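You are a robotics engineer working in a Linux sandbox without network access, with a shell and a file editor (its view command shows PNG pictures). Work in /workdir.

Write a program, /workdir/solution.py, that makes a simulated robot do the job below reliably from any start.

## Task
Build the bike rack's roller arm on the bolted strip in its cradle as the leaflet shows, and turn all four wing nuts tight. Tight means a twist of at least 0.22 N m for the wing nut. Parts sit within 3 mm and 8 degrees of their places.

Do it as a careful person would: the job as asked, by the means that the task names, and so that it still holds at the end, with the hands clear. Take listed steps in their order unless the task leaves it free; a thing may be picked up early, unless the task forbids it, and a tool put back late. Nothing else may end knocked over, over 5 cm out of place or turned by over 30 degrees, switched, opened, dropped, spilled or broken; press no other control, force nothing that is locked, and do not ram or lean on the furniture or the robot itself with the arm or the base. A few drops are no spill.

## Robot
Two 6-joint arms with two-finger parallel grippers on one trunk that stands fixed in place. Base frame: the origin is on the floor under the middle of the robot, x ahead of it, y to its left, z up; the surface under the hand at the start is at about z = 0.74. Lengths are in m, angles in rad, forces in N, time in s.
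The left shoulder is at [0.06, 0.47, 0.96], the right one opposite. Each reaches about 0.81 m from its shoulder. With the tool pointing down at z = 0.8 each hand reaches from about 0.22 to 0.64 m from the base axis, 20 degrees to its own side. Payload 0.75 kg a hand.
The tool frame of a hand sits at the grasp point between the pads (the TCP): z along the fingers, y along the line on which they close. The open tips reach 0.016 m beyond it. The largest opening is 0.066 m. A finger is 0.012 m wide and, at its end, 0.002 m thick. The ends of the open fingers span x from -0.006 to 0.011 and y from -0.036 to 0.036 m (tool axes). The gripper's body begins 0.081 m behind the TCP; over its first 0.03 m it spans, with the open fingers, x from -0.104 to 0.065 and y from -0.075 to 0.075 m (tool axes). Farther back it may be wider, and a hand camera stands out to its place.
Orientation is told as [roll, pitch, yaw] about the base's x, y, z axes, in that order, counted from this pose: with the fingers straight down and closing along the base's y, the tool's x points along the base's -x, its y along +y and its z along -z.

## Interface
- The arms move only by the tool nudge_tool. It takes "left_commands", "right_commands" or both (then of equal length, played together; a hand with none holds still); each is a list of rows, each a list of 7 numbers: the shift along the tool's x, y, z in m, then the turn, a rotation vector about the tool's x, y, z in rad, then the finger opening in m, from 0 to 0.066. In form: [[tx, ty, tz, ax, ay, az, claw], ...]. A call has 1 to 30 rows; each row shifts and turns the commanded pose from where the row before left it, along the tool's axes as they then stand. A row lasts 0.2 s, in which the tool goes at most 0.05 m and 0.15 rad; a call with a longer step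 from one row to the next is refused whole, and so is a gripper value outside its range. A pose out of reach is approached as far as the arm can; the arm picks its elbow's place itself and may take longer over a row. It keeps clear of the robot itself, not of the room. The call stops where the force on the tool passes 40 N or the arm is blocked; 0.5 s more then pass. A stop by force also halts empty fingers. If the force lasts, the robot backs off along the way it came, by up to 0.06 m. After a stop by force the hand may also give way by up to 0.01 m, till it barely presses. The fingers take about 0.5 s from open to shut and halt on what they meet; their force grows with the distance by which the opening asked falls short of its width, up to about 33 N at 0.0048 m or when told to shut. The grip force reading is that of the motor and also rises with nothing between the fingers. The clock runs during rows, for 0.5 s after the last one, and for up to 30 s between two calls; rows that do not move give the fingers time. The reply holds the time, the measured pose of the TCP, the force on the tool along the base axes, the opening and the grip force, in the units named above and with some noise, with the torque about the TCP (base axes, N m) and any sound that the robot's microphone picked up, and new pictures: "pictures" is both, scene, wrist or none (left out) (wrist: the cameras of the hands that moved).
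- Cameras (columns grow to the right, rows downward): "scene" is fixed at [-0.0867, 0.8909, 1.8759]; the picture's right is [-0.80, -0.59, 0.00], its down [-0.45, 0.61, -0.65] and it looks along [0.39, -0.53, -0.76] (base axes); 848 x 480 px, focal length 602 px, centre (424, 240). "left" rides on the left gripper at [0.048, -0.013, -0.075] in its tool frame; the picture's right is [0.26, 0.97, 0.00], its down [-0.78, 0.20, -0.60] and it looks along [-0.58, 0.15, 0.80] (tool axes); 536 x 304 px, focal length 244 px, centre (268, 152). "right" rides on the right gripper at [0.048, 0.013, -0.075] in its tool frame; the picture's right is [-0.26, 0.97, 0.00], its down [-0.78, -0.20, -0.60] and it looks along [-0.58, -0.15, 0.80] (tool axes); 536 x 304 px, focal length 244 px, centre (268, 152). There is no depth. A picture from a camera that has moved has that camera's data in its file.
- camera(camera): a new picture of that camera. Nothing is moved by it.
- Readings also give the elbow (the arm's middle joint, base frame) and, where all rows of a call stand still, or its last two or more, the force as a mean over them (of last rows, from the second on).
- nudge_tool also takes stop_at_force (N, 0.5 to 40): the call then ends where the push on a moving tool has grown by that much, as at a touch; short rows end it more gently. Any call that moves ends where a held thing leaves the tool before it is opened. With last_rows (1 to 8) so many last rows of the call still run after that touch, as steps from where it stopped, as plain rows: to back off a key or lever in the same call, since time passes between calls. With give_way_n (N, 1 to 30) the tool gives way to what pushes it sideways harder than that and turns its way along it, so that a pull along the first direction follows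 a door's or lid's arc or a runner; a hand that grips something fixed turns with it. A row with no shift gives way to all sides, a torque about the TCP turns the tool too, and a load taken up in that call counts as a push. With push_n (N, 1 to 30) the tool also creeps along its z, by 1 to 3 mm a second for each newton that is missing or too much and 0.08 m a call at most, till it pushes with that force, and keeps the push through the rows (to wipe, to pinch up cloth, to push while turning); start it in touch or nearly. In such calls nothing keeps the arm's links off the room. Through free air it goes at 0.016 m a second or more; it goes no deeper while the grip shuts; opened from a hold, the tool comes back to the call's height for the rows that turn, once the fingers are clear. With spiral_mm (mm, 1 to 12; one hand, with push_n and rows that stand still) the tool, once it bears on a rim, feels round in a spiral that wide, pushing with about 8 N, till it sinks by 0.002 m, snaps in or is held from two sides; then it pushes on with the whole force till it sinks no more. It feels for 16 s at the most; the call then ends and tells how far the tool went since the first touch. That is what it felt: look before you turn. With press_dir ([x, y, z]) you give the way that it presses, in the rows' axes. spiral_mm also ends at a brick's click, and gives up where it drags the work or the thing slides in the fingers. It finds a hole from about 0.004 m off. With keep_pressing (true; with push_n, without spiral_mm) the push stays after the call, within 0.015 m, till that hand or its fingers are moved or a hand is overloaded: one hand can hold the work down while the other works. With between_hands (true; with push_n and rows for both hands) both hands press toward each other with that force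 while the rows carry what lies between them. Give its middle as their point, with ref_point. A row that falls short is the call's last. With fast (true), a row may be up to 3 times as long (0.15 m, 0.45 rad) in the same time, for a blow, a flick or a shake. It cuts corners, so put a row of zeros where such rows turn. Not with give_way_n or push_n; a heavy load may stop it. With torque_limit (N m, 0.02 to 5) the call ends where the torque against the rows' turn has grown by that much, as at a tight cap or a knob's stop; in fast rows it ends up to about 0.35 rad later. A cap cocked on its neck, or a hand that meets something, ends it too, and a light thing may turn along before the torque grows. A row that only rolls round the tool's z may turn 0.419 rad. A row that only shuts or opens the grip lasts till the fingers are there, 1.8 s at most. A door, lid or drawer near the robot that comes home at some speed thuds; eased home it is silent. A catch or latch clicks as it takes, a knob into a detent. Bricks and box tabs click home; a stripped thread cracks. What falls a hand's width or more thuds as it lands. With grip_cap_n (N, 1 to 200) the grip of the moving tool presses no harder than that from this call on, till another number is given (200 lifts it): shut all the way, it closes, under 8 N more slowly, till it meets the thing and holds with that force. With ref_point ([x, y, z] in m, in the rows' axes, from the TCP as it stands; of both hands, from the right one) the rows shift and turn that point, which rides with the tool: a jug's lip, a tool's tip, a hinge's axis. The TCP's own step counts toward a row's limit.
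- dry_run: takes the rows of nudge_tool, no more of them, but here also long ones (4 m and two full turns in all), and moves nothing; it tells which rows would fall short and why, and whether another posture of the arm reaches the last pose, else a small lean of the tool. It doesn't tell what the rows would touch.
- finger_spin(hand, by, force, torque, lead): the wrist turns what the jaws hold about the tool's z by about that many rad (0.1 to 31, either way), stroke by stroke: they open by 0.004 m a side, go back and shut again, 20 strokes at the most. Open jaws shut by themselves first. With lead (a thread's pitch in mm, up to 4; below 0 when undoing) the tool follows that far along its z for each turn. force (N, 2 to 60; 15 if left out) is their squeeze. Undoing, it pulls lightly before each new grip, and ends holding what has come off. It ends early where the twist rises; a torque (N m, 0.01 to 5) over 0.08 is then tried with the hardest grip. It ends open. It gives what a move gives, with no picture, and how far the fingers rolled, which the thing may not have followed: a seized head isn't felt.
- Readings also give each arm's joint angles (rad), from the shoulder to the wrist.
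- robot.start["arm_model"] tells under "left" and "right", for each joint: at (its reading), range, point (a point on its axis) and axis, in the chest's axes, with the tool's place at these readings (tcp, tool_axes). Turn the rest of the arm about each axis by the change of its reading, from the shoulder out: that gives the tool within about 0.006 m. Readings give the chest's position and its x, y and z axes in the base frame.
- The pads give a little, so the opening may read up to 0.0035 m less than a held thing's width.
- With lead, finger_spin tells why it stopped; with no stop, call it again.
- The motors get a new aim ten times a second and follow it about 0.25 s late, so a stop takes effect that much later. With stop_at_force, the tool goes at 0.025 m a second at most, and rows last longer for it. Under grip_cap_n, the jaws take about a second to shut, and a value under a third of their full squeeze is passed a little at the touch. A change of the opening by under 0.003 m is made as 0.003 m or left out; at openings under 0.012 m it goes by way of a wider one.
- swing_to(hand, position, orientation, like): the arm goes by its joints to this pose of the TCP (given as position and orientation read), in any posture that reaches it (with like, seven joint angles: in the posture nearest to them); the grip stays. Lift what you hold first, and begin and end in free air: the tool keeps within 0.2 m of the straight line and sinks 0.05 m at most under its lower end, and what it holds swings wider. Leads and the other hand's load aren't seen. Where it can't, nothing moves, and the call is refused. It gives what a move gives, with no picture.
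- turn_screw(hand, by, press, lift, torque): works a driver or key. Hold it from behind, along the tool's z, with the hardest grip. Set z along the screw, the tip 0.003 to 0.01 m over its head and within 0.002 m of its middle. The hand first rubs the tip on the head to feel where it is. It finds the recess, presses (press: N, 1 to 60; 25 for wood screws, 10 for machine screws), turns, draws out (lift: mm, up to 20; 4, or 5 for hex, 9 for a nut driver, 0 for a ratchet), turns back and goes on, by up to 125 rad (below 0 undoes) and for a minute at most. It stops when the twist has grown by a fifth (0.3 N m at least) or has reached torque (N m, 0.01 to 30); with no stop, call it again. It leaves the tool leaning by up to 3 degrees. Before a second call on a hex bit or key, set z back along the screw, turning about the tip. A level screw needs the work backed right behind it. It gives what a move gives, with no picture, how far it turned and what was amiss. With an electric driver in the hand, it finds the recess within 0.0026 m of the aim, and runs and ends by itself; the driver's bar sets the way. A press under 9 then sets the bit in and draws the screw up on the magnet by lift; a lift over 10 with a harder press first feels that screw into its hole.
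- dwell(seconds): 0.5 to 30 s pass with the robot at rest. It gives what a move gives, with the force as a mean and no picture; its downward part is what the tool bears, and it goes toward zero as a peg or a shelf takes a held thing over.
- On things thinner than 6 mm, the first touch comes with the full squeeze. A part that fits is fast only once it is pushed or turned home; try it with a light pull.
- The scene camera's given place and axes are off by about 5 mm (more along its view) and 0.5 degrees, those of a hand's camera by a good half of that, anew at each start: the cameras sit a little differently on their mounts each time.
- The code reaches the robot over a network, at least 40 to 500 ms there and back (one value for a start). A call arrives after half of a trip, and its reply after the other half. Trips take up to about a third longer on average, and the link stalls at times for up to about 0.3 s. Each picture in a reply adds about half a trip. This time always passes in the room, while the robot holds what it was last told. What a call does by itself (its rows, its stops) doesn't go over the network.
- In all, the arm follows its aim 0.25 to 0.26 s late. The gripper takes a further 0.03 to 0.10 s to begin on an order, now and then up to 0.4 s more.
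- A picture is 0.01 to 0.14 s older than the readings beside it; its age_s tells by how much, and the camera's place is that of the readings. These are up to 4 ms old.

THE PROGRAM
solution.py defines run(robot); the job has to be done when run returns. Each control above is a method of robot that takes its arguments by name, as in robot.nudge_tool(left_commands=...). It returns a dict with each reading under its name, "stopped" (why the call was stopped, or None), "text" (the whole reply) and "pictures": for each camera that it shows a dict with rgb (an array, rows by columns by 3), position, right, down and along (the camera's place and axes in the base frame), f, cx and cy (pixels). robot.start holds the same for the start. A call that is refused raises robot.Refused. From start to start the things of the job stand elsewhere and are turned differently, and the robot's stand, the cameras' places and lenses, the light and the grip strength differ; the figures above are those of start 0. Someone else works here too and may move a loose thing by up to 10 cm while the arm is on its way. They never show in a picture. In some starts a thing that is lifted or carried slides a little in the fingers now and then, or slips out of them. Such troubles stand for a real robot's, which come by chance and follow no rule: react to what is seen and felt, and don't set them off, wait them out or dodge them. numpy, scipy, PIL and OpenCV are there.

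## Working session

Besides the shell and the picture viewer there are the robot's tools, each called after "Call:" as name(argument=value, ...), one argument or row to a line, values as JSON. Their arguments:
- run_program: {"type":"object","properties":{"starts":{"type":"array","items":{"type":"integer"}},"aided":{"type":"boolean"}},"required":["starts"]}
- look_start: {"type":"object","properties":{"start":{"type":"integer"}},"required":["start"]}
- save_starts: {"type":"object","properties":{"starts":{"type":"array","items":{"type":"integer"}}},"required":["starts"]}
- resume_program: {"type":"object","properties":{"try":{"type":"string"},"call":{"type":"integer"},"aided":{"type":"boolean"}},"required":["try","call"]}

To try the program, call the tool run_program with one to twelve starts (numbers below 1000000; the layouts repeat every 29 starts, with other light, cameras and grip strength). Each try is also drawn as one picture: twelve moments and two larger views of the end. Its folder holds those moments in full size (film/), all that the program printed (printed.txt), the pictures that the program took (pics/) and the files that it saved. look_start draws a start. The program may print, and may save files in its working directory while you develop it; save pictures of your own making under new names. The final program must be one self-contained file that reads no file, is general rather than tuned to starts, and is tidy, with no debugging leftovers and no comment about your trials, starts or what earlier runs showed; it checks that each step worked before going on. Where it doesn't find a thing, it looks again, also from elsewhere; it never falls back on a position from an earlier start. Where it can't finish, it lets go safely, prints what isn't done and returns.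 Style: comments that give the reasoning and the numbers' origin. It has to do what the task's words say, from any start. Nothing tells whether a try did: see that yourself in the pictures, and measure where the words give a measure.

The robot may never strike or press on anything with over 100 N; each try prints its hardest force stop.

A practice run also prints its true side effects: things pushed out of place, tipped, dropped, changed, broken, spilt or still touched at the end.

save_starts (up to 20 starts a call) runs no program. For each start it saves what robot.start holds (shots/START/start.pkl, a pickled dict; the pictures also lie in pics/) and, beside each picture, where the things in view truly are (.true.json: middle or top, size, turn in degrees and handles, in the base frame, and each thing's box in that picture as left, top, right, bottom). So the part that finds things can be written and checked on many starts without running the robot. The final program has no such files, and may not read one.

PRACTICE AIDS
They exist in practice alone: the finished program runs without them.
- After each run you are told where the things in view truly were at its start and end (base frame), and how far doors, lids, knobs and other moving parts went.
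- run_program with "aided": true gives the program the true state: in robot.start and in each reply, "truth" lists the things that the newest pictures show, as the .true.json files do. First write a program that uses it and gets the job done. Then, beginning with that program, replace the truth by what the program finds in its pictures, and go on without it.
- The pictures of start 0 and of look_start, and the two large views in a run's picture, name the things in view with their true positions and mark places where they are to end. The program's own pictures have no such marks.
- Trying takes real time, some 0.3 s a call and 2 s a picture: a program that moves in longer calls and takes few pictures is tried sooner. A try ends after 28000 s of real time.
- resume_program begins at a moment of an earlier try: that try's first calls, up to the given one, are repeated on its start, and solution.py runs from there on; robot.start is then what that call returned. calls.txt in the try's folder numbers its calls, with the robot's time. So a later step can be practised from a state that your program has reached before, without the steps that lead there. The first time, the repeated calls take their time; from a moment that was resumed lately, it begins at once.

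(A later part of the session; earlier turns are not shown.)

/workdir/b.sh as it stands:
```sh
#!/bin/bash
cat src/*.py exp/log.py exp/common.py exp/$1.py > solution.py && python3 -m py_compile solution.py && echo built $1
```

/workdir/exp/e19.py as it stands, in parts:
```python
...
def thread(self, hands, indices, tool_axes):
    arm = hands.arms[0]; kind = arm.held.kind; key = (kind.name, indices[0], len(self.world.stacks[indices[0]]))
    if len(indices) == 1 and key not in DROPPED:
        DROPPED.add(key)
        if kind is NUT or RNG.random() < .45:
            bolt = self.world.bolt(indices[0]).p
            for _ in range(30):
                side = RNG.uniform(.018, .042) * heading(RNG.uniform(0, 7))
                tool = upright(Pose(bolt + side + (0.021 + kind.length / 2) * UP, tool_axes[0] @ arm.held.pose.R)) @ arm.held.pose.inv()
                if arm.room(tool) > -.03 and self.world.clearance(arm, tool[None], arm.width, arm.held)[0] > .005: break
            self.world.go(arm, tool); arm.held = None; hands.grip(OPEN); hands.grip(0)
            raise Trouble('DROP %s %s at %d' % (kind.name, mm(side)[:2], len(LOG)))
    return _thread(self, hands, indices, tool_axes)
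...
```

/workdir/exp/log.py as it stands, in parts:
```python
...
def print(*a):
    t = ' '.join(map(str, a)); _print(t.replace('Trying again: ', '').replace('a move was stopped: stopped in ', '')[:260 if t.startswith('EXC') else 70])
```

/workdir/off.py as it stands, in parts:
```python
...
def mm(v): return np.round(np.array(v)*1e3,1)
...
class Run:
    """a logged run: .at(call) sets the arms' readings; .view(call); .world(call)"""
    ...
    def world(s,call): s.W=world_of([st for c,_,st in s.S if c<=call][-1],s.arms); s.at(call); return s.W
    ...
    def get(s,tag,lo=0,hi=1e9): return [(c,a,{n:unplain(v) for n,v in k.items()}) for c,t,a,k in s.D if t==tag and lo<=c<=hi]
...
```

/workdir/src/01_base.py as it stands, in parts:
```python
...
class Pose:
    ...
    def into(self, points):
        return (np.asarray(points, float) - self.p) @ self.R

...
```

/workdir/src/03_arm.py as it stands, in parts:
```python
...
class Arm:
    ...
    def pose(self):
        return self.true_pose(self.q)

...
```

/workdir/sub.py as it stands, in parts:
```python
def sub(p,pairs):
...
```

```bash
cd /workdir; cat src/09_plan.py; cat d.py off.py sub.py
```

```text
# ---------------------------------------------------------------- choosing grasps

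PAD_X = 0.003           # the middle of the fingertips, along the tool's x
NO_WAY = np.inf         # the cost of what can't be done
PUT_DOWN = 1.2          # the cost of putting a part down on the way; a grasp without any drawback costs 0
RESCUE = 4.5            # the cost of pinching a nut by one wing, which takes two more moves
DRAG = 8.0              # the cost of dragging a part to where it can be taken
WING_WIDTH = 0.01


def opening_for(width):
    return min(width + 0.012, OPEN)


def lean_of(poses):
    return angle_between(poses.z, -UP)


def pad_margin(points):
    """How far inside a fingertip's outline points of the tool's axes lie."""
    x, back = points[..., 0], 0.0157 - points[..., 2]
    return np.min([back, 0.008 + 0.2 * back - x, x + 0.0016 + 0.36 * back], 0)


def wing_cost(grasps):
    """The more of both wing tips the pads cover, the firmer a nut sits in them."""
    tips = [[x, way * 0.0193, z] for way in (1, -1) for x in (-0.001, 0.001) for z in np.linspace(0.002, 0.008, 5)]
    covered = ramp(pad_margin(grasps.inv().out(tips)), -0.0005, 0.002).reshape(-1, 2, 10).mean(2).min(1)
    return np.where(covered > 0.3, 2 * (1 - covered) ** 2 + 0.5 * np.abs(grasps.R[:, 0, 1]), NO_WAY)


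def reach_cost(arm, poses, rise):
    """What it costs an arm to work at these poses and to rise from them: nothing while its joints are well inside their limits."""
    low, high = (arm.inverse(poses.shifted(height * UP)) - arm.error[:6] for height in (0, rise))
    room = np.minimum(joint_room(low), joint_room(high) + 0.08)
    smooth = np.abs(high - low)[..., 3] < 0.9
    return np.where((room > 0.02) & smooth, 4 * np.maximum(0.22 - room, 0), NO_WAY)


def table_cost(arm, tools):
    """The same for poses near the table, where upright fingers that close level are best."""
    cost = reach_cost(arm, tools, 0.1) + 0.8 * lean_of(tools) ** 2 + 2 * tools.R[..., 2, 1] ** 2
    return np.where(arm.room(backed(tools, 0.045)) > 0, cost, NO_WAY)


def resting(kind, foot, turned):
    """The pose of a part with these axes that touches a level surface, its middle over a point of it."""
    return Pose(foot - (kind.shape.corners @ turned[2]).min() * UP, turned)


def any_stop(world, arm, kind, grasp):
    """A pose on the free table for a part in this grasp, with the fingers about upright. None if there is none."""
    turned = TOOL_DOWN @ grasp.R.T
    if kind is NUT:         # on its foot, if a lean of the hand gets it there
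        leaning = about(1, np.linspace(-0.7, 0.7, 9)) @ turned
        turned = leaning[leaning[:, 2, 2].argmax()] if leaning[:, 2, 2].max() > 0.85 else turned
    else:                   # on its end or on its side, whichever is nearer
        z = turned[:, 2]
        turned = axes(z * ([0, 0, 1] if abs(z[2]) > 0.6 else [1, 1, 0]), turned[:, 1])
    stops = [resting(kind, foot, about(2, yaw) @ turned) for foot in world.free_spots(0.05) for yaw in np.arange(8) * np.pi / 4]
    # A lying nut is taken from its wings' side, so these should point sideways, to the nearer shoulder.
    cost = np.array([table_cost(arm, stop @ grasp) + abs(norm(stop.p - arm.shoulder) - 0.47)
                     - (kind is NUT) * stop.z[1] * np.sign(stop.p[1]) for stop in stops])
    clear = (stops[k] for k in np.argsort(cost) if cost[k] < NO_WAY
             and world.clearance(arm, (stops[k] @ grasp).shifted(0.01 * UP)[None], opening_for(kind.width))[0] > 0.004)
    return next(clear, None)


class Grasps:
    """All ways to hold a kind of part, as tool poses in the part's axes. The fingers always close across the
    hole's axis, so that the hole stays free; a nut is held by its wing tips. A `style` is a lean of the fingers
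    against that axis with a place of the pads on the part. Turns of the part multiply each style."""

    def __init__(self, kind):
        end = kind.length / 2
        # A hold: the height on the part, the place on the pads (the tool's x and z) that meets it there, and a cost.
        if kind is NUT:
            holds = [(0.005, PAD_X + x, z, 0.0) for x in (-0.0025, 0, 0.0025) for z in (0.0125, 0.0095, 0.0065)]
        elif end < 0.01:
            holds = [(0.0, PAD_X, 0.0135, 0.3), (0.0, PAD_X, 0.0105, 0.0)]
        else:
            upper = max(end - 0.014, 0.003)
            holds = [(upper, PAD_X, 0.002, 0.0), (upper, PAD_X, 0.008, 0.15), (upper, PAD_X, 0.012, 0.7), (end - 0.008, PAD_X, 0.008, 0.35)]
        lean, height, x, z, cost = np.array([(a, *hold) for a in np.radians(np.arange(-120, 121, 7.5)) for hold in holds]).T
        tool = about(1, -lean) @ TOOL_DOWN
        self.styles = Pose(height[:, None] * UP - apply(tool, np.c_[x, 0 * x, z]), tool)
        if kind is NUT:     # lying on one wing, a nut is askew by 18 degrees; friction holds it so
            turns = about(2, np.add.outer([0, np.pi], [-0.3, -0.15, 0, 0.15, 0.3]).ravel())
        else:
            turns = about(2, np.linspace(0, 2 * np.pi, 8 if kind.sides == 8 else 36, endpoint=False))
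            turns = np.vstack([turns, about(0, np.pi) @ turns])
        self.style, which = (index.ravel() for index in np.indices((len(lean), len(turns))))
        self.turn = turns[which]
        self.poses = Pose(np.zeros(3), self.turn) @ self.styles[self.style]
        self.cost = cost[self.style]


GRASPS = {kind: Grasps(kind) for kind in (WASHER, ROLLER, PULLEY, SHORT, LONG, NUT)}


class Move:
    """A part with the arm that takes it, the grasp (the tool's pose in the part's axes), the width that the fingers
    close on (0: they drag it), and the pose at which it is put down (None: on the bolt)."""

    def __init__(self, cost, part=None, arm=None, grasp=None, width=None, stop=None):
        self.cost, self.part, self.arm, self.grasp, self.width, self.stop = cost, part, arm, grasp, width, stop


class Planner:
    """Weighs the ways to get a part of one kind from where it lies onto a bolt."""

    def __init__(self, world, kind, index):
        self.world, self.kind, self.index, self.grasps = world, kind, index, GRASPS[kind]
        self.style_cost = functools.cache(lambda arm, style: self.setting(arm, self.grasps.styles[style], 4)[0])
        self.least_cost = functools.cache(lambda arm: self.hovers(arm, self.grasps.styles[:, None])[1].min(1))

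    def options(self, arm, pose):
        """The grasps that an arm can reach on a part lying at this pose: their numbers, the tool's poses, and a first cost."""
        index = np.flatnonzero(self.grasps.poses.z @ pose.R[2] < -0.5)
        tools, short = self.world.on_floor(pose @ self.grasps.poses[index], opening_for(self.kind.width))
        cost = table_cost(arm, tools) + self.grasps.cost[index] + (wing_cost(pose.inv() @ tools) if self.kind is NUT else 300 * short)
        good = (cost < NO_WAY) & (short < (0.004 if self.kind is NUT else 0.003))
        return index[good], tools[good], cost[good]

    @staticmethod
    def doubt(part, count):
        """Random costs for so many grasps on a part that has been missed before, so that the same one isn't tried for ever."""
        return np.random.default_rng(int(10 * part.failures)).uniform(0, min(int(part.failures), 2), count)

    def hovers(self, arm, grasp):
        """The tool poses that hold the part over the bolt, all round it, with a first cost for each."""
        bolt = self.world.bolt(self.index).p
        tools = Pose((*bolt[:2], BOLT_TIP + self.kind.length / 2), about(2, np.arange(48) * np.pi / 24)) @ grasp
        # The camera has to look down at the strip to tell where the bolt is. A nut needs the best of views, as it sits on the tip only.
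        sight = (tools.R @ arm.mount.z)[..., 2]
        cost = reach_cost(arm, tools.shifted(-0.008 * UP), 0.045) + 0.35 * lean_of(tools) ** 2 + 4 * np.maximum(sight + 0.35, 0)
        return tools, np.where((self.kind is NUT) & (lean_of(tools) > 0.7), NO_WAY, cost)

    def setting(self, arm, grasp, tries=8):
        """The best way to set the part, held by this grasp, on the bolt: its cost, the tool's axes, and the height
        to which the part's underside can be lowered."""
        world, kind = self.world, self.kind
        seat = world.seat(self.index, kind)
        tools, cost = self.hovers(arm, grasp)
        drops = np.linspace(0, BOLT_TIP - seat, int((BOLT_TIP - seat) / 0.007) + 2)
        best = (NO_WAY, None, None)
        for k in np.argsort(cost)[:2 * tries:2]:
            if cost[k] >= best[0]:
                break
            down = tools[k].shifted(-drops[:, None] * UP)
            gap = np.minimum(world.clearance(arm, down, opening_for(kind.width)), world.clearance(arm, down, kind.width))
            free = np.logical_and.accumulate((gap > 0.003) & (arm.room(down) > 0)).sum()
            if free and drops[free - 1] >= min(0.018, drops[-1]):
                fall = drops[-1] - drops[free - 1]
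                total = cost[k] + 15 * max(fall - 0.02, 0)
                if total < best[0]:
                    best = (total, tools.R[k], seat + fall)
        return best

    def crowding(self, arm, part, tools, width):
        """The cost of what stands near the hand at these poses on a part, and on its way to them."""
        world, wide = self.world, opening_for(width)
        cost = np.where(world.clearance(arm, tools, wide, but=[part]) > -0.0005, 0.0, NO_WAY)
        # The fingertips may touch the table. With the hand 4 mm higher, what is left near it stands beside it.
        lifted = tools.shifted(0.004 * UP)
        gap = np.full(len(cost), 0.01)
        for poses, opening, but in ((lifted, wide, []), (lifted, width, [part]), (backed(lifted, 0.015), wide, []),
                                    (backed(lifted, 0.04), wide, []), (lifted.shifted(0.02 * UP), wide, [part])):
            live = np.flatnonzero((cost < NO_WAY) & (gap > 0.0012))
            if len(live):
                gap[live] = np.minimum(gap[live], world.clearance(arm, poses[live], opening, but=but))
        return np.where(gap > 0.0012, cost + 250 * np.maximum(0.004 - gap, 0), NO_WAY)

    def direct(self, arm, part, limit):
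        """The cheapest grasp on a part that also sets it on the bolt. The dear checks are made in order of promise."""
        index, tools, cost = self.options(arm, part.pose)
        style, cost = self.grasps.style[index], cost + self.doubt(part, len(cost))
        bound = cost + self.least_cost(arm)[style]
        order, best = np.argsort(bound), Move(limit)
        for first in range(0, min(len(order), 800), 20):
            batch = order[first:first + 20]
            batch = batch[bound[batch] < best.cost]
            if len(batch) == 0:
                break
            for k, crowded in zip(batch, self.crowding(arm, part, tools[batch], self.kind.width)):
                if bound[k] + crowded < best.cost and cost[k] + crowded + self.style_cost(arm, style[k]) < best.cost:
                    best = Move(cost[k] + crowded + self.style_cost(arm, style[k]), part, arm, part.pose.inv() @ tools[k], self.kind.width)
        return best

    def onward(self, pose):
        """A first cost of taking the part from this pose to the bolt."""
        options = [(arm, *self.options(arm, pose)) for arm in self.world.arms]
        return min((cost + self.least_cost(arm)[self.grasps.style[index]]).min(initial=NO_WAY) for arm, index, _, cost in options)

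    def stops(self):
        """Poses on the free table at which a part can be put down, with the cost of going on from there."""
        kind, stops = self.kind, []
        yaws = about(2, np.arange(12) * np.pi / 6)
        for foot in self.world.free_spots(kind.shape.radius * 0.6 + 0.035):
            if kind is NUT:
                # A nut's weight is so low that it falls onto its foot from a tilt of up to 45 degrees.
                onward = min(self.onward(resting(kind, foot, yaw)) for yaw in yaws[:6:2])
                stops += [(onward + extra, resting(kind, foot, yaw @ about(1, tilt)))
                          for yaw in yaws for tilt, extra in ((0, 0), (0.25, 0.05), (0.45, 0.3), (0.6, 0.9))]
            else:
                turns = [yaws[0]] + [yaw @ about(0, np.pi / 2) for yaw in yaws[:6] if kind.length > kind.width]
                stops += [(self.onward(pose), pose) for pose in (resting(kind, foot, turned) for turned in turns)]
        return sorted(stops, key=lambda stop: stop[0])

    def detour(self, arm, part, limit):
        """The cheapest move of a part to a place on the table from which the job goes on well."""
        kind, grasps, best = self.kind, self.grasps, Move(limit)
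        index, tools, cost = self.options(arm, part.pose)
        cost += self.doubt(part, len(cost))
        few = np.argsort(cost)[:500]
        if len(few) == 0:
            return best
        cost[few] += self.crowding(arm, part, tools[few], kind.width)
        # Only the style matters for putting down, so the cheapest grasp of each will do.
        pick, pick_cost = np.zeros(len(grasps.styles.p), int), np.full(len(grasps.styles.p), NO_WAY)
        for k in few[np.argsort(-cost[few])]:
            pick[grasps.style[index[k]]], pick_cost[grasps.style[index[k]]] = k, cost[k] + PUT_DOWN
        for onward, pose in self.stops:
            if onward + pick_cost.min() >= best.cost:
                break
            down, down_tools, down_cost = self.options(arm, pose)
            # Putting down needs less care than taking, so it counts half.
            total = onward + pick_cost[grasps.style[down]] + 0.5 * down_cost
            batch = np.argsort(total)[:12]
            batch = batch[total[batch] < best.cost]
            if len(batch):
                total = total[batch] + 0.5 * self.crowding(arm, Part(kind, pose), down_tools[batch].shifted(0.002 * UP), kind.width)
                if total.min() < best.cost:
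                    put = down[batch[total.argmin()]]
                    take = pick[grasps.style[put]]
                    best = Move(total.min(), part, arm, part.pose.inv() @ tools[take], kind.width,
                                pose @ Pose(R=grasps.turn[put] @ grasps.turn[index[take]].T))
        return best

    def rescue(self, arm, nut, limit):
        """A nut that lies against a peg or a board's edge can't be taken by its wing tips. It is pinched across
        one wing and laid on the free table. (Its hub is no good for that: a finger would wedge between the wings.)"""
        world, best = self.world, Move(limit)
        leans = np.radians(np.arange(-40, 41, 10))
        for way in (1, -1) if self.kind is NUT else ():
            point, along = nut.pose.out((0, way * 0.0133, 0.0012)), nut.pose.R @ (0, way * 0.56, 0.83)
            level = axes(-UP, np.outer([1, -1], np.cross(UP, along)))
            turns = (level[:, None, None] @ about(1, leans)[:, None] @ about(0, leans[2:-2])).reshape(-1, 3, 3)
            pads = [[PAD_X + x, 0, z] for x in (-0.002, 0, 0.002) for z in (0.01, 0.013)]
            tools = Pose(np.vstack([point - apply(turns, pad) for pad in pads]), np.vstack([turns] * len(pads)))
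            tools = world.on_floor(tools, opening_for(WING_WIDTH))[0]
            cost = RESCUE + table_cost(arm, tools) + 250 * np.maximum(0.004 - pad_margin(tools.inv().out([point])[:, 0]), 0)
            few = np.argsort(cost)[:120]
            cost = cost[few] + self.crowding(arm, nut, tools[few], WING_WIDTH) + self.doubt(nut, len(few))
            if cost.min() < best.cost:
                best = Move(cost.min(), nut, arm, nut.pose.inv() @ tools[few[cost.argmin()]], WING_WIDTH)
        if best.part:
            best.stop = any_stop(world, arm, NUT, best.grasp)
        return best if best.stop else Move(limit)

    def drag(self, arm, part, limit):
        """A part that is hemmed in or too far off for any grasp is drawn 4 cm under the shut fingertips, to where it has more room."""
        world, corners, ways = self.world, part.pose.out(self.kind.shape.corners), heading(np.arange(12) * np.pi / 6)
        leans = turn(np.vstack([0 * UP] + [lean * ways for lean in (0.2, 0.4, 0.6, 0.8, 1.0)]))
        turns = (leans[:, None] @ axes(-UP, ways)).reshape(-1, 3, 3)
        tools = Pose(np.r_[part.pose.p[:2], corners[:, 2].max()] - apply(turns, (PAD_X, 0, 0.015)), turns)
        tools = tools[table_cost(arm, tools) < NO_WAY]
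        best = Move(limit)
        if len(tools.p):
            tools = tools[np.minimum(world.clearance(arm, backed(tools, 0.04), opening_for(0)), world.clearance(arm, tools, 0, but=[part])) > 0.002]
        for way, doubt in zip(ways, self.doubt(part, len(ways))) if len(tools.p) else ():
            steps = np.linspace(0, 0.04, 5)[:, None] * way
            room = np.array([min(body.gap(corners + step + 0.001 * UP, 0.04).min() for body in world.bodies([part])) for step in steps])
            # Ways that end with more room, come nearer to the shoulder and carry on from the last drag cost less.
            cost = (DRAG + table_cost(arm, tools) + table_cost(arm, tools.shifted(steps[-1])) + doubt
                    + 40 * (0.04 - room[-1]) + 4 + dot(way, unit(part.pose.p - arm.shoulder) - 3 * part.dragged))
            for k in np.argsort(cost)[:20] if room.min() > min(room[0], 0.002) - 0.001 else ():
                if cost[k] < best.cost and world.clearance(arm, tools[k].shifted(steps), 0, but=[part]).min() > 0.002:
                    best = Move(cost[k], part, arm, part.pose.inv() @ tools[k], 0, part.pose.shifted(steps[-1]))
        return best

    def plan(self, parts):
        """Chooses one of these parts, an arm and a grasp. If no arm can bring it to the bolt well in one go,
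        it also chooses a pose on the table at which the part is to be put down first."""
        best = Move(NO_WAY)
        for way, least in ((self.direct, 0), (self.detour, PUT_DOWN), (self.rescue, RESCUE), (self.drag, DRAG)):
            for part, arm in sorted(((part, arm) for part in parts for arm in self.world.arms),
                                    key=lambda pair: norm(pair[0].pose.p - pair[1].shoulder)):
                # A part that has dropped onto the work is in the way there, and goes first.
                extra = part.failures + (1.5 * part.stops if least else 0) - 3 * self.world.on_shelf(part.pose.p)
                if best.cost > least + extra:
                    move = way(arm, part, best.cost - extra)
                    if move.part:
                        best, move.cost = move, move.cost + extra
        return best
# d.py run [tags,] [from] [to]
import pickle,sys,glob,numpy as np
from scipy.spatial.transform import Rotation as Ro
np.set_printoptions(precision=1,suppress=True,linewidth=220)
d=sorted(glob.glob('/workdir/runs/%s*'%sys.argv[1]))[0]; D,S=pickle.load(open(d+'/dbg.pkl','rb'))
tags=sys.argv[2].split(',') if len(sys.argv)>2 and sys.argv[2]!='all' else None
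lo=int(sys.argv[3]) if len(sys.argv)>3 else 0; hi=int(sys.argv[4]) if len(sys.argv)>4 else 1e9
isp=lambda v:isinstance(v,(tuple,list)) and len(v)==3 and isinstance(v[0],str) and v[0]=='pose'
A=lambda v,f='%.1f':'['+' '.join(f%x for x in np.ravel(v))+']'
def f(n,v,k):
    if isp(v):
        if n=='now' and 'was' in k: w=k['was']; return A((v[1]-w[1])*1e3)+A(np.degrees(Ro.from_matrix(v[2]@w[2].T).as_rotvec()),'%.0f')
        return A(v[1],'%.3f')+'t%.0f'%np.degrees(np.arccos(np.clip(v[2][2,2],-1,1)))
    if isinstance(v,list): return ' '.join(f(n,x,k) for x in v)
    if v is None or isinstance(v,(str,bool)): return str(v)
    if n in('across','ahead','off','depth','gone','asked','width','expected','height'): return A(np.array(v)*1e3)
    return A(v,'%.2f') if np.ndim(v) else '%.2f'%v if isinstance(v,float) else str(v)
for c,t,a,k in D:
    if (tags is None or t in tags) and lo<=c<=hi: print(c,t,*[f('',x,{}) for x in a],*[n+'='+f(n,v,k) for n,v in k.items() if n!='was'])
if tags==['state']: print([(c,t) for c,t,_ in S])
# offline harness: rebuilds arms and views from a log
import pickle,glob,time
for f in sorted(glob.glob('/workdir/src/*.py')): exec(compile(open(f).read(),f,'exec'))
from dev import tile
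np.set_printoptions(precision=4,suppress=True,linewidth=190)
class Fake: pass
def replay(d):
    L=pickle.load(open(d+'/log.pkl','rb')); r=Fake(); r.start=L[0][2]
    arms=[Arm(r,s) for s in('left','right')]; V=[]; T={}
    for i,(n,kw,rep) in enumerate(L):
        if 'left_position' in rep:
            for a in arms: a.read(rep)
        for t in rep.get('truth',[]): T[(t['name'],tuple(t['centre']))]=t
        for a in arms:
            if i and a.side in rep.get('pictures',{}):
                v=View(a,rep['pictures'][a.side]); v.call=i; v.truth=rep.get('truth'); V.append(v)
    return L,arms,V,list(T.values())
def wire(im,v,P,col=(255,0,255),s=1,closed=True):
    if (v.camera.into(P)[:,2]<.01).any(): return
    cv2.polylines(im,[np.round(((v.project(P)+.5)*s-.5)*16).astype(np.int32)],closed,col,1,cv2.LINE_AA,4)
def dots(im,uv,col=(255,0,255),s=1):
    for u in uv: cv2.circle(im,tuple(np.round((u+.5)*s-.5).astype(int)),0,col,-1)
def load(d,state):
    """views of a resumed run, with the calibration of an earlier one"""
    S=pickle.load(open(state+'/state.pkl','rb')); L=pickle.load(open(d+'/log.pkl','rb'))
    r=Fake(); r.start=pickle.load(open('/workdir/shots/%d/start.pkl'%(int(state.split('_start')[1])),'rb'))
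    arms=[Arm(r,s) for s in('left','right')]; V=[]
    for a,e in zip(arms,S['errors']): a.error=e
    for i,(n,kw,rep) in enumerate(L):
        if 'left_position' in rep:
            for a in arms: a.read(rep)
        for a in arms:
            if i and a.side in rep.get('pictures',{}):
                v=View(a,rep['pictures'][a.side]); v.call=i; v.truth=rep.get('truth'); V.append(v)
    B=Bench(arms); B.ends=True; B.places=S['places']; B.bleed=S['bleed']
    return arms,B,Pose(*S['G']),V
def show(v,bodies,at,half=40,s=4,cols=((255,0,255),(0,255,0),(0,255,255))):
    c=np.round(v.project(at)).astype(int); M=np.float32([[s,0,-(c[0]-half)*s+(s-1)/2],[0,s,-(c[1]-half)*s+(s-1)/2]])
    im=cv2.warpAffine(np.ascontiguousarray(v.rgb),M,(2*half*s,2*half*s),flags=cv2.INTER_CUBIC)
    for k,b in enumerate(bodies):
        uv=v.project(b.pose.out(b.shape.points[b.shape.contour(b.pose.into(v.camera.p))]))
        for u in uv[sample(v.free,uv)>.5]: cv2.circle(im,tuple(np.round(M@[*u,1]).astype(int)),1 if s>3 else 0,cols[k%len(cols)],-1)
    return np.ascontiguousarray(im[::-1,::-1])
def mm(v): return np.round(np.array(v)*1e3,1)
KINDS={'nylon washer':WASHER,'rack roller':ROLLER,'short spacer':SHORT,'long spacer':LONG,'rope pulley':PULLEY,'wing nut':NUT}
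def survey_dir(s): return glob.glob('/workdir/runs/01[789]_start%d'%s)[0]
def cal(s,pics=True):
    """calibrated survey of layout s: arms, bench, views, truth (centres in my frame)"""
    d=survey_dir(s); S=pickle.load(open(d+'/state.pkl','rb')); c='/workdir/cache/%d.pkl'%s
    import os
    if not os.path.exists(c):
        L,arms,V,T=replay(d); B=Bench(arms); B.ends=True; B.places=S['places']; B.bleed=S['bleed']
        for a,e in zip(arms,S['errors']): a.error=e
        for v in V: v.update()
        B.adjust(V,(3,2),arms=False,moved=())
        for a in arms: a.robot=None; a.reply=None
        G=Pose(*S['G'])
        for t in T: t['true']=t['centre']; t['centre']=G.out(t['centre'])
        os.makedirs('/workdir/cache',exist_ok=True)
        pickle.dump(dict(T=T,views=[(v.arm.side,v.width,v.q,v.play,v.rgb,v.f,v.centre) for v in V],start={k:v for k,v in L[0][2].items()}),open(c,'wb'))
    C=pickle.load(open(c,'rb')); r=Fake(); r.start=C['start']; arms=[Arm(r,x) for x in('left','right')]
    for a,e in zip(arms,S['errors']): a.error=e; a.q=a.motors_for(Pose((0.27,0.47*a.sign,1.05),TOOL_DOWN))
    B=Bench(arms); B.ends=True; B.places=S['places']; B.bleed=S['bleed']; V=[]
    for side,w,q,play,rgb,f,c in C['views'] if pics else ():
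        a=arms[side=='right']; cam=a.forward(q)@a.mount; a.width=w
        v=View(a,dict(position=cam.p,along=cam.z,down=cam.R[:,1],rgb=rgb,f=f,cx=c[0]+.5,cy=c[1]+.5)); v.play=play; v.update(); V.append(v)
    return arms,B,V,C['T']
exec(open('/workdir/exp/common.py').read().replace('def mm','def _mm'))
def dbg(*a,**k): pass
class Run:
    """a logged run: .at(call) sets the arms' readings; .view(call); .world(call)"""
    def __init__(s,name):
        s.d=sorted(glob.glob('/workdir/runs/%s*'%name))[0]; s.L=pickle.load(open(s.d+'/log.pkl','rb')); s.D,s.S=pickle.load(open(s.d+'/dbg.pkl','rb'))
        r=Fake(); r.start=s.L[0][2]
        if 'left' not in r.start.get('pictures',{}) or 'arm_model' not in r.start: r.start=pickle.load(open('/workdir/shots/%s/start.pkl'%s.d.split('_start')[1],'rb'))
        s.arms=[Arm(r,x) for x in('left','right')]
        if s.S: s.world(s.S[0][0])
    def world(s,call): s.W=world_of([st for c,_,st in s.S if c<=call][-1],s.arms); s.at(call); return s.W
    def at(s,c):
        for a in s.arms: a.read(s.L[c][2])
        return [a for a in s.arms if a.side+'_commands' in s.L[c][1]]
    def view(s,c,side=None):
        s.at(c); P=s.L[c][2]['pictures']; side=side or [k for k in P if k!='scene'][0]; v=View(s.arms[side=='right'],P[side]); v.truth=s.L[c][2].get('truth'); v.call=c; return v
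    def get(s,tag,lo=0,hi=1e9): return [(c,a,{n:unplain(v) for n,v in k.items()}) for c,t,a,k in s.D if t==tag and lo<=c<=hi]
    def trace(s,lo,hi,ref):
        for c in range(lo,hi+1):
            for a in s.at(c): print(c,a.side[0],mm(a.pose.p-ref),'F',a.force,'T',a.torque,'w',mm(a.width),len(s.L[c][1][a.side+'_commands']),s.L[c][2]['stopped'] or '')
def unplain(v):
    if isinstance(v,(tuple,list)) and len(v)==3 and isinstance(v[0],str) and v[0]=='pose': return Pose(v[1],v[2])
    return [unplain(x) for x in v] if isinstance(v,list) else v
def sub(p,pairs):
    p='/workdir/src/'+[f for f in __import__('os').listdir('/workdir/src') if f.startswith(p)][0]
    s=open(p).read()
    for pr in pairs:
        if len(pr)==3:
            a=s.index(pr[0]); b=s.index(pr[1],a); s=s[:a]+pr[2]+s[b:]
        else:
            a,b=pr; assert s.count(a)==1,(p,a,s.count(a)); s=s.replace(a,b)
    open(p,'w').write(s)
```

```bash
cd /workdir; cp -r src bak/src_1005; python3 - <<'E'
from sub import sub
sub('10',[("if part.score > 0.3 and apart and","if part.score > self.least and apart and"),
("        self.world, self.views, self.raised = world, views, raised\n","        self.world, self.views, self.raised = world, views, raised\n        self.least = 0.4 if raised else 0.3         # the score that counts as a find; the shelves' own edges reach 0.35\n")])
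sub('11',[("""        if max(scores) > 0.3:
            part.pose""","""        if max(scores) > search.least:
            part.pose"""),("        return max(scores) > 0.3\n","        return max(scores) > search.least\n")])
E
sed -e 's/if kind is NUT or RNG.random() < .45:/if kind is NUT:/' exp/e19.py > exp/e20.py; ./b.sh e20
```

```text
built e20
```

Call:
run_program(
  starts=[29,32,33,36,37,39],
  aided=true,
)

```text
start 29: the program ran to its end; ended at 2054 s after 1140 calls; force stops 0; side effects: none; picture: runs/033_start29/film.png
truly, at the start (base frame, m): top strip middle [0.621, 0.089, 0.768], turned -85.0 degrees; rack roller middle [0.412, 0.369, 0.77], turned -62.0 degrees; nylon washer middle [0.46, 0.487, 0.759], turned -90.0 degrees; nylon washer middle [0.46, 0.553, 0.759], turned -90.0 degrees; short spacer middle [0.401, 0.44, 0.759], turned 73.0 degrees; rack roller middle [0.69, -0.195, 0.758], turned -93.0 degrees; nylon washer middle [0.46, -0.227, 0.759], turned -90.0 degrees; nylon washer middle [0.46, -0.293, 0.759], turned -90.0 degrees; short spacer middle [0.524, -0.202, 0.763], turned -54.0 degrees; rope pulley middle [0.571, -0.308, 0.756], turned 150.0 degrees; long spacer middle [0.692, 0.523, 0.758], turned -102.0 degrees; wing nut middle [0.542, 0.552, 0.757], turned 140.0 degrees; wing nut middle [0.369, 0.597, 0.748], turned -142.0 degrees; wing nut middle [0.396, -0.187, 0.748], turned 28.0 degrees; wing nut middle [0.357, -0.275, 0.757], turned 25.0 degrees; bolted strip middle [0.52, 0.13, 0.823], turned -90.0 degrees
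truly, at the end (base frame, m): top strip middle [0.521, 0.129, 0.861], turned -90.0 degrees; rack roller middle [0.521, 0.372, 0.818], turned -58.0 degrees; rack roller middle [0.52, -0.112, 0.818], turned 176.0 degrees; short spacer middle [0.52, 0.06, 0.839], turned -127.0 degrees; rope pulley middle [0.521, 0.059, 0.818], turned 94.0 degrees; long spacer middle [0.521, 0.129, 0.818], turned 68.0 degrees; wing nut middle [0.521, 0.371, 0.887], turned 113.0 degrees; wing nut middle [0.521, 0.13, 0.887], turned 0.0 degrees; wing nut middle [0.521, -0.112, 0.887], turned 90.0 degrees; wing nut middle [0.521, 0.06, 0.887], turned -135.0 degrees; left peg board middle [0.494, 0.519, 0.751], turned -90.0 degrees; plywood spacer middle [0.148, -0.853, 0.931], turned 92.0 degrees
DROP wing nut [21.8 -0.9] at 552.
the fingers closed to 0.0294 m on a wing nut.
DROP wing nut [-10.3 -19.6] at 757.
DROP wing nut [-15.   13.5] at 848.
DROP wing nut [-40.6  -3. ] at 1067.
The roller arm is built and its four wing nuts are tight.

start 32: the program ran to its end; ended at 2276 s after 1219 calls; force stops 0; side effects: none; picture: runs/033_start32/film.png
truly, at the start (base frame, m): top strip middle [0.63, 0.063, 0.768], turned -84.0 degrees; rack roller middle [0.6, 0.387, 0.779], turned -90.0 degrees; nylon washer middle [0.46, 0.387, 0.759], turned -90.0 degrees; nylon washer middle [0.46, 0.453, 0.759], turned -90.0 degrees; short spacer middle [0.408, 0.281, 0.754], turned 114.0 degrees; rack roller middle [0.617, -0.316, 0.779], turned -5.0 degrees; nylon washer middle [0.46, -0.327, 0.759], turned -90.0 degrees; nylon washer middle [0.46, -0.393, 0.759], turned -90.0 degrees; short spacer middle [0.53, -0.327, 0.763], turned -90.0 degrees; rope pulley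 middle [0.558, -0.414, 0.756], turned 16.0 degrees; long spacer middle [0.668, 0.539, 0.758], turned -28.0 degrees; wing nut middle [0.408, 0.443, 0.757], turned -25.0 degrees; wing nut middle [0.522, 0.467, 0.757], turned -138.0 degrees; wing nut middle [0.65, -0.367, 0.748], turned 8.0 degrees; wing nut middle [0.352, -0.438, 0.748], turned -131.0 degrees; bolted strip middle [0.52, 0.03, 0.823], turned -90.0 degrees
truly, at the end (base frame, m): top strip middle [0.521, 0.028, 0.861], turned -90.0 degrees; rack roller middle [0.521, 0.271, 0.818], turned -87.0 degrees; short spacer middle [0.52, -0.041, 0.839], turned -1.0 degrees; rack roller middle [0.52, -0.212, 0.818], turned -4.0 degrees; short spacer middle [0.52, -0.041, 0.797], turned -45.0 degrees; rope pulley middle [0.521, -0.041, 0.818], turned 2.0 degrees; long spacer middle [0.52, 0.03, 0.818], turned -64.0 degrees; wing nut middle [0.52, -0.212, 0.887], turned -90.0 degrees; wing nut middle [0.61, -0.027, 0.748], turned 74.0 degrees; wing nut middle [0.521, 0.271, 0.887], turned 89.0 degrees; right peg board middle [0.495, -0.363, 0.752], turned -90.0 degrees; left peg board middle [0.496, 0.42, 0.751], turned -90.0 degrees
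DROP wing nut [21.  -7.8] at 484.
the wing nut has slipped out of the left hand.
DROP wing nut [-10.3  26.3] at 723.
DROP wing nut [26.3  7.4] at 839.
Giving up: no wing nut could be brought onto bolt 2. Not done: wing nu

start 33: the program ran to its end; ended at 2228 s after 1257 calls; force stops 0; side effects: none; picture: runs/033_start33/film.png
truly, at the start (base frame, m): top strip middle [0.623, 0.107, 0.768], turned -87.0 degrees; rack roller middle [0.426, 0.385, 0.77], turned -80.0 degrees; nylon washer middle [0.46, 0.487, 0.759], turned -90.0 degrees; nylon washer middle [0.46, 0.553, 0.759], turned -90.0 degrees; short spacer middle [0.586, 0.449, 0.76], turned 106.0 degrees; rack roller middle [0.38, -0.187, 0.779], turned -1.0 degrees; nylon washer middle [0.468, -0.218, 0.759], turned -92.0 degrees; nylon washer middle [0.465, -0.284, 0.759], turned -92.0 degrees; short spacer middle [0.518, -0.197, 0.763], turned -179.0 degrees; rope pulley middle [0.364, -0.25, 0.756], turned -108.0 degrees; long spacer middle [0.535, 0.56, 0.784], turned 26.0 degrees; wing nut middle [0.546, 0.504, 0.757], turned 170.0 degrees; wing nut middle [0.39, 0.553, 0.76], turned -180.0 degrees; wing nut middle [0.655, -0.3, 0.748], turned -54.0 degrees; wing nut middle [0.398, -0.319, 0.75], turned 178.0 degrees; bolted strip middle [0.52, 0.13, 0.823], turned -90.0 degrees
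truly, at the end (base frame, m): top strip middle [0.519, 0.13, 0.861], turned -90.0 degrees; rack roller middle [0.519, 0.373, 0.818], turned -82.0 degrees; short spacer middle [0.519, 0.061, 0.797], turned -166.0 degrees; rack roller middle [0.519, -0.112, 0.818], turned -6.0 degrees; short spacer middle [0.519, 0.061, 0.839], turned -180.0 degrees; rope pulley middle [0.519, 0.061, 0.818], turned 14.0 degrees; long spacer middle [0.519, 0.13, 0.818], turned 74.0 degrees; wing nut middle [0.52, 0.131, 0.887], turned 89.0 degrees; wing nut middle [0.52, 0.372, 0.887], turned 90.0 degrees; wing nut middle [0.52, -0.111, 0.887], turned 90.0 degrees; left peg board middle [0.494, 0.52, 0.751], turned -90.0 degrees; plywood spacer middle [0.149, -0.853, 0.931], turned 92.0 degrees
the wing nut has slipped out of the left hand.
DROP wing nut [-15.5 -28.7] at 524.
the fingers closed to 0.0316 m on a wing nut.
DROP wing nut [-37.  -17.3] at 679.
DROP wing nut [23.5  6.2] at 821.
Giving up: no wing nut could be brought onto bolt 3. Not done: wing nu

start 36: the program ran to its end; ended at 2466 s after 1411 calls; force stops 0; side effects: none; picture: runs/033_start36/film.png
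truly, at the start (base frame, m): top strip middle [0.579, 0.104, 0.768], turned -89.0 degrees; rack roller middle [0.386, 0.339, 0.77], turned 15.0 degrees; nylon washer middle [0.395, 0.424, 0.759], turned -89.0 degrees; nylon washer middle [0.394, 0.49, 0.759], turned -89.0 degrees; short spacer middle [0.514, 0.422, 0.763], turned -99.0 degrees; rack roller middle [0.578, -0.29, 0.779], turned -90.0 degrees; nylon washer middle [0.438, -0.291, 0.759], turned -90.0 degrees; nylon washer middle [0.438, -0.357, 0.759], turned -90.0 degrees; short spacer middle [0.508, -0.291, 0.763], turned -90.0 degrees; rope pulley middle [0.508, -0.357, 0.764], turned -90.0 degrees; long spacer middle [0.463, 0.5, 0.784], turned 124.0 degrees; wing nut middle [0.276, 0.403, 0.748], turned 39.0 degrees; wing nut middle [0.335, 0.47, 0.757], turned -122.0 degrees; wing nut middle [0.597, -0.357, 0.757], turned -23.0 degrees; wing nut middle [0.326, -0.302, 0.748], turned 75.0 degrees; bolted strip middle [0.47, 0.08, 0.823], turned -90.0 degrees
truly, at the end (base frame, m): top strip middle [0.47, 0.078, 0.861], turned -90.0 degrees; rack roller middle [0.472, 0.32, 0.818], turned 13.0 degrees; short spacer middle [0.47, 0.009, 0.839], turned 37.0 degrees; rack roller middle [0.47, -0.161, 0.818], turned -94.0 degrees; short spacer middle [0.47, 0.009, 0.797], turned 15.0 degrees; rope pulley middle [0.47, 0.009, 0.818], turned -106.0 degrees; long spacer middle [0.471, 0.079, 0.818], turned 135.0 degrees; wing nut middle [0.481, 0.051, 0.88], turned 69.0 degrees; wing nut middle [0.47, -0.162, 0.887], turned -90.0 degrees; wing nut middle [0.47, 0.321, 0.887], turned 91.0 degrees; wing nut middle [0.47, 0.079, 0.887], turned 135.0 degrees; left peg board middle [0.43, 0.457,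 0.751], turned -88.0 degrees; right peg board middle [0.468, -0.322, 0.752], turned -89.0 degrees
the fingers closed to 0.0104 m on a wing nut.
row 3 (left hand): the held thing left the tool; the commanded pose is
DROP wing nut [19.9 10.5] at 569.
DROP wing nut [ 13.5 -30.5] at 674.
row 3 (right hand): the held thing left the tool; the commanded pose i
DROP wing nut [  6.4 -22.1] at 916.
Giving up: no wing nut could be brought onto bolt 3. Not done: wing nu

start 37: the program ran to its end; ended at 3404 s after 1533 calls; force stops 0; side effects: none; picture: runs/033_start37/film.png
truly, at the start (base frame, m): top strip middle [0.619, -0.059, 0.768], turned -90.0 degrees; rack roller middle [0.604, 0.292, 0.779], turned -87.0 degrees; nylon washer middle [0.464, 0.285, 0.759], turned -87.0 degrees; nylon washer middle [0.461, 0.351, 0.759], turned -87.0 degrees; short spacer middle [0.399, 0.186, 0.754], turned -87.0 degrees; rack roller middle [0.314, -0.419, 0.757], turned 85.0 degrees; nylon washer middle [0.463, -0.427, 0.759], turned -91.0 degrees; nylon washer middle [0.462, -0.493, 0.759], turned -91.0 degrees; short spacer middle [0.631, -0.46, 0.763], turned -145.0 degrees; rope pulley middle [0.524, -0.409, 0.76], turned 87.0 degrees; long spacer middle [0.565, 0.373, 0.784], turned 14.0 degrees; wing nut middle [0.364, 0.269, 0.757], turned -2.0 degrees; wing nut middle [0.389, 0.363, 0.757], turned 51.0 degrees; wing nut middle [0.353, -0.535, 0.747], turned -76.0 degrees; wing nut middle [0.52, -0.512, 0.756], turned -96.0 degrees; bolted strip middle [0.52, -0.07, 0.823], turned -90.0 degrees
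truly, at the end (base frame, m): top strip middle [0.52, -0.068, 0.861], turned -90.0 degrees; rack roller middle [0.52, 0.174, 0.818], turned -85.0 degrees; short spacer middle [0.52, -0.138, 0.839], turned -121.0 degrees; rack roller middle [0.52, -0.31, 0.818], turned -89.0 degrees; short spacer middle [0.521, -0.138, 0.797], turned -23.0 degrees; rope pulley middle [0.521, -0.138, 0.818], turned 70.0 degrees; long spacer middle [0.521, -0.069, 0.818], turned 43.0 degrees; wing nut middle [0.521, -0.31, 0.887], turned 88.0 degrees; wing nut middle [0.53, 0.144, 0.88], turned 92.0 degrees; wing nut middle [0.518, -0.085, 0.88], turned -39.0 degrees; wing nut middle [0.52, 0.173, 0.887], turned 89.0 degrees; right peg board middle [0.49, -0.459, 0.752], turned -91.0 degrees; left peg board middle [0.528, 0.33, 0.751], turned -86.0 degrees
the fingers closed to 0.0000 m on a pulley.
DROP wing nut [ 10.5 -31. ] at 586.
the fingers closed to 0.0293 m on a wing nut.
DROP wing nut [ 11.  -36.6] at 766.
the fingers closed to 0.0144 m on a wing nut.
the wing nut has slipped out of the left hand.
DROP wing nut [ -3.8 -17.7] at 1100.
Giving up: no wing nut could be brought onto bolt 2. Not done: wing nu

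start 39: the program ran to its end; ended at 2776 s after 1455 calls; force stops 0; side effects: none; picture: runs/033_start39/film.png
truly, at the start (base frame, m): top strip middle [0.623, 0.072, 0.768], turned -85.0 degrees; rack roller middle [0.429, 0.317, 0.77], turned -139.0 degrees; nylon washer middle [0.46, 0.387, 0.759], turned -90.0 degrees; short spacer middle [0.414, 0.244, 0.754], turned 116.0 degrees; rack roller middle [0.626, -0.333, 0.779], turned 23.0 degrees; nylon washer middle [0.46, -0.323, 0.759], turned -95.0 degrees; nylon washer middle [0.454, -0.388, 0.759], turned -95.0 degrees; short spacer middle [0.623, -0.413, 0.763], turned -92.0 degrees; rope pulley middle [0.506, -0.428, 0.755], turned -175.0 degrees; long spacer middle [0.618, 0.442, 0.784], turned 168.0 degrees; wing nut middle [0.339, 0.369, 0.748], turned 2.0 degrees; wing nut middle [0.397, 0.406, 0.757], turned 44.0 degrees; wing nut middle [0.392, -0.29, 0.753], turned 104.0 degrees; wing nut middle [0.377, -0.406, 0.757], turned -152.0 degrees; bolted strip middle [0.52, 0.03, 0.823], turned -90.0 degrees; arm cradle middle [0.52, 0.03, 0.76], turned -90.0 degrees
truly, at the end (base frame, m): top strip middle [0.515, 0.028, 0.862], turned -89.0 degrees; rack roller middle [0.51, 0.271, 0.818], turned -146.0 degrees; short spacer middle [0.517, -0.042, 0.839], turned -45.0 degrees; rack roller middle [0.519, -0.212, 0.818], turned 31.0 degrees; short spacer middle [0.516, -0.041, 0.797], turned -67.0 degrees; rope pulley middle [0.517, -0.041, 0.818], turned -66.0 degrees; long spacer middle [0.514, 0.03, 0.818], turned 177.0 degrees; wing nut middle [0.535, -0.202, 0.879], turned 91.0 degrees; wing nut middle [0.518, -0.017, 0.88], turned 52.0 degrees; wing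 nut middle [0.515, 0.029, 0.887], turned -111.0 degrees; wing nut middle [0.51, 0.271, 0.887], turned -89.0 degrees; right peg board middle [0.49, -0.36, 0.752], turned -95.0 degrees; left peg board middle [0.495, 0.421, 0.751], turned -90.0 degrees
the top strip is not where it was.
DROP wing nut [40.8  1.5] at 611.
the fingers closed to 0.0000 m on a wing nut.
DROP wing nut [15.3 11. ] at 812.
the fingers closed to 0.0028 m on a wing nut.
DROP wing nut [-33.6  -3. ] at 919.
the fingers closed to 0.0000 m on a wing nut.
DROP wing nut [-6.2 22.9] at 1179.
Giving up: no wing nut could be brought onto bolt 3. Not done: wing nu
```

```bash
cd /workdir; cat > t95.py <<'E'
# where dropped nuts are at the end (cradle frame), and what the program did after the last drop
from off import *
import sys
for name in sys.argv[1:]:
    R=Run(name); print('==',name)
    T=R.get('trouble'); last=[c for c,a,k in T if 'DROP' in a[0]][-1]
    seen={}
    for i in range(last,len(R.L)):
        for t in R.L[i][2].get('truth',[]) or []:
            if t['name']=='bolted strip': S=t
            if t['name']=='wing nut':
                key=tuple(np.round(t['centre'],2)); seen.setdefault(key,[i,i,t])[1]=i
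    W=R.world(last)
    for k,(a,b,t) in seen.items(): print('  nut',a,b,mm(W.cradle.pose.into(t['centre'])),{x:t[x] for x in t if x in('size','turn_deg','tilt_deg')})
    print('  ',[(c,t) for c,t,a,k in R.D if c>=last and t in('move','trouble','recognise','cradle')][:30])
E
python3 t95.py 033_start32 033_start33 033_start36 033_start37 033_start39
```

```text
== 033_start32
  nut 838 1219 [ 53.2 158.  751. ] {'size': [0.039, 0.016, 0.022]}
  nut 838 1219 [  -1.  -242.9  887. ] {'size': [0.039, 0.016, 0.022]}
  nut 838 1219 [ 89.6 -58.1 748. ] {'size': [0.039, 0.016, 0.022]}
  nut 838 1219 [  1.4 240.1 887. ] {'size': [0.039, 0.016, 0.022]}
   [(838, 'trouble')]
== 033_start33
  nut 820 1028 [-10.4 211.2 880. ] {'size': [0.039, 0.016, 0.022]}
  nut 820 1257 [  6.8 239.1 887. ] {'size': [0.039, 0.016, 0.022]}
  nut 820 1257 [ 52.6  -3.4 751. ] {'size': [0.039, 0.016, 0.022]}
  nut 820 954 [   2.5 -243.9  887. ] {'size': [0.039, 0.016, 0.022]}
  nut 1029 1029 [-12.4 211.2 888. ] {'size': [0.039, 0.016, 0.022]}
  nut 1030 1030 [-13.5 210.2 917. ] {'size': [0.039, 0.016, 0.022]}
  nut 1031 1031 [ 38.8  13.8 916. ] {'size': [0.039, 0.016, 0.022]}
  nut 1032 1033 [ 30.5 -16.2 906. ] {'size': [0.039, 0.016, 0.022]}
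  nut 1034 1034 [  7.6  -6.  914. ] {'size': [0.039, 0.016, 0.022]}
  nut 1035 1038 [  3.6  -2.9 905. ] {'size': [0.039, 0.016, 0.022]}
  nut 1039 1257 [  5.6  -1.9 888. ] {'size': [0.039, 0.016, 0.022]}
   [(820, 'trouble'), (1018, 'move'), (1022, 'recognise'), (1044, 'move'), (1050, 'recognise'), (1179, 'move'), (1183, 'recognise')]
== 033_start36
  nut 915 980 [  7.4 -21.8 880. ] {'size': [0.039, 0.016, 0.022]}
  nut 915 1411 [  -0.8 -239.9  887. ] {'size': [0.039, 0.016, 0.022]}
  nut 915 1411 [ -3.7 243.1 887. ] {'size': [0.039, 0.016, 0.022]}
  nut 915 951 [-108.9 -230.8  751. ] {'size': [0.039, 0.016, 0.022]}
  nut 952 952 [-107.9 -230.8  760. ] {'size': [0.039, 0.016, 0.022]}
  nut 953 953 [-107.9 -230.8  791. ] {'size': [0.039, 0.016, 0.022]}
  nut 954 954 [-109.9 -233.8  859. ] {'size': [0.039, 0.016, 0.022]}
  nut 955 955 [-33.7 -10.2 899. ] {'size': [0.039, 0.016, 0.022]}
  nut 956 957 [-25.9  17.9 912. ] {'size': [0.039, 0.016, 0.022]}
  nut 958 973 [ -0.7  -0.9 910. ] {'size': [0.039, 0.016, 0.022]}
  nut 959 976 [ -0.8   1.1 905. ] {'size': [0.039, 0.016, 0.022]}
  nut 966 1411 [ 10.5 -26.8 880. ] {'size': [0.039, 0.016, 0.022]}
  nut 966 1411 [ -0.8   0.1 894. ] {'size': [0.039, 0.016, 0.022]}
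  nut 969 969 [  1.2   1.1 921. ] {'size': [0.039, 0.016, 0.022]}
  nut 970 971 [  1.5 -26.9 914. ] {'size': [0.039, 0.016, 0.022]}
   [(915, 'trouble'), (935, 'move'), (941, 'recognise'), (941, 'move'), (945, 'recognise'), (1130, 'cradle'), (1263, 'move'), (1269, 'recognise'), (1393, 'move'), (1400, 'recognise')]
== 033_start37
  nut 1099 1533 [  -2.3 -245.5  887. ] {'size': [0.039, 0.016, 0.022]}
  nut 1099 1533 [ -3.4 -20.4 880. ] {'size': [0.039, 0.016, 0.022]}
  nut 1099 1533 [  0.8 237.5 887. ] {'size': [0.039, 0.016, 0.022]}
  nut 1107 1533 [ 12.5 204.4 880. ] {'size': [0.039, 0.016, 0.022]}
   [(1099, 'trouble'), (1255, 'cradle'), (1267, 'move'), (1271, 'recognise'), (1396, 'move'), (1400, 'recognise'), (1519, 'move'), (1523, 'recognise')]
== 033_start39
  nut 1178 1455 [   3.5 -234.1  879. ] {'size': [0.039, 0.016, 0.022]}
  nut 1178 1455 [ -8.8 -48.8 880. ] {'size': [0.039, 0.016, 0.022]}
  nut 1178 1455 [-10.6  -2.7 887. ] {'size': [0.039, 0.016, 0.022]}
  nut 1178 1455 [ -9.5 239.3 887. ] {'size': [0.039, 0.016, 0.022]}
   [(1178, 'trouble'), (1194, 'move'), (1200, 'recognise'), (1267, 'move'), (1272, 'recognise'), (1281, 'move'), (1285, 'recognise'), (1439, 'cradle')]
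```

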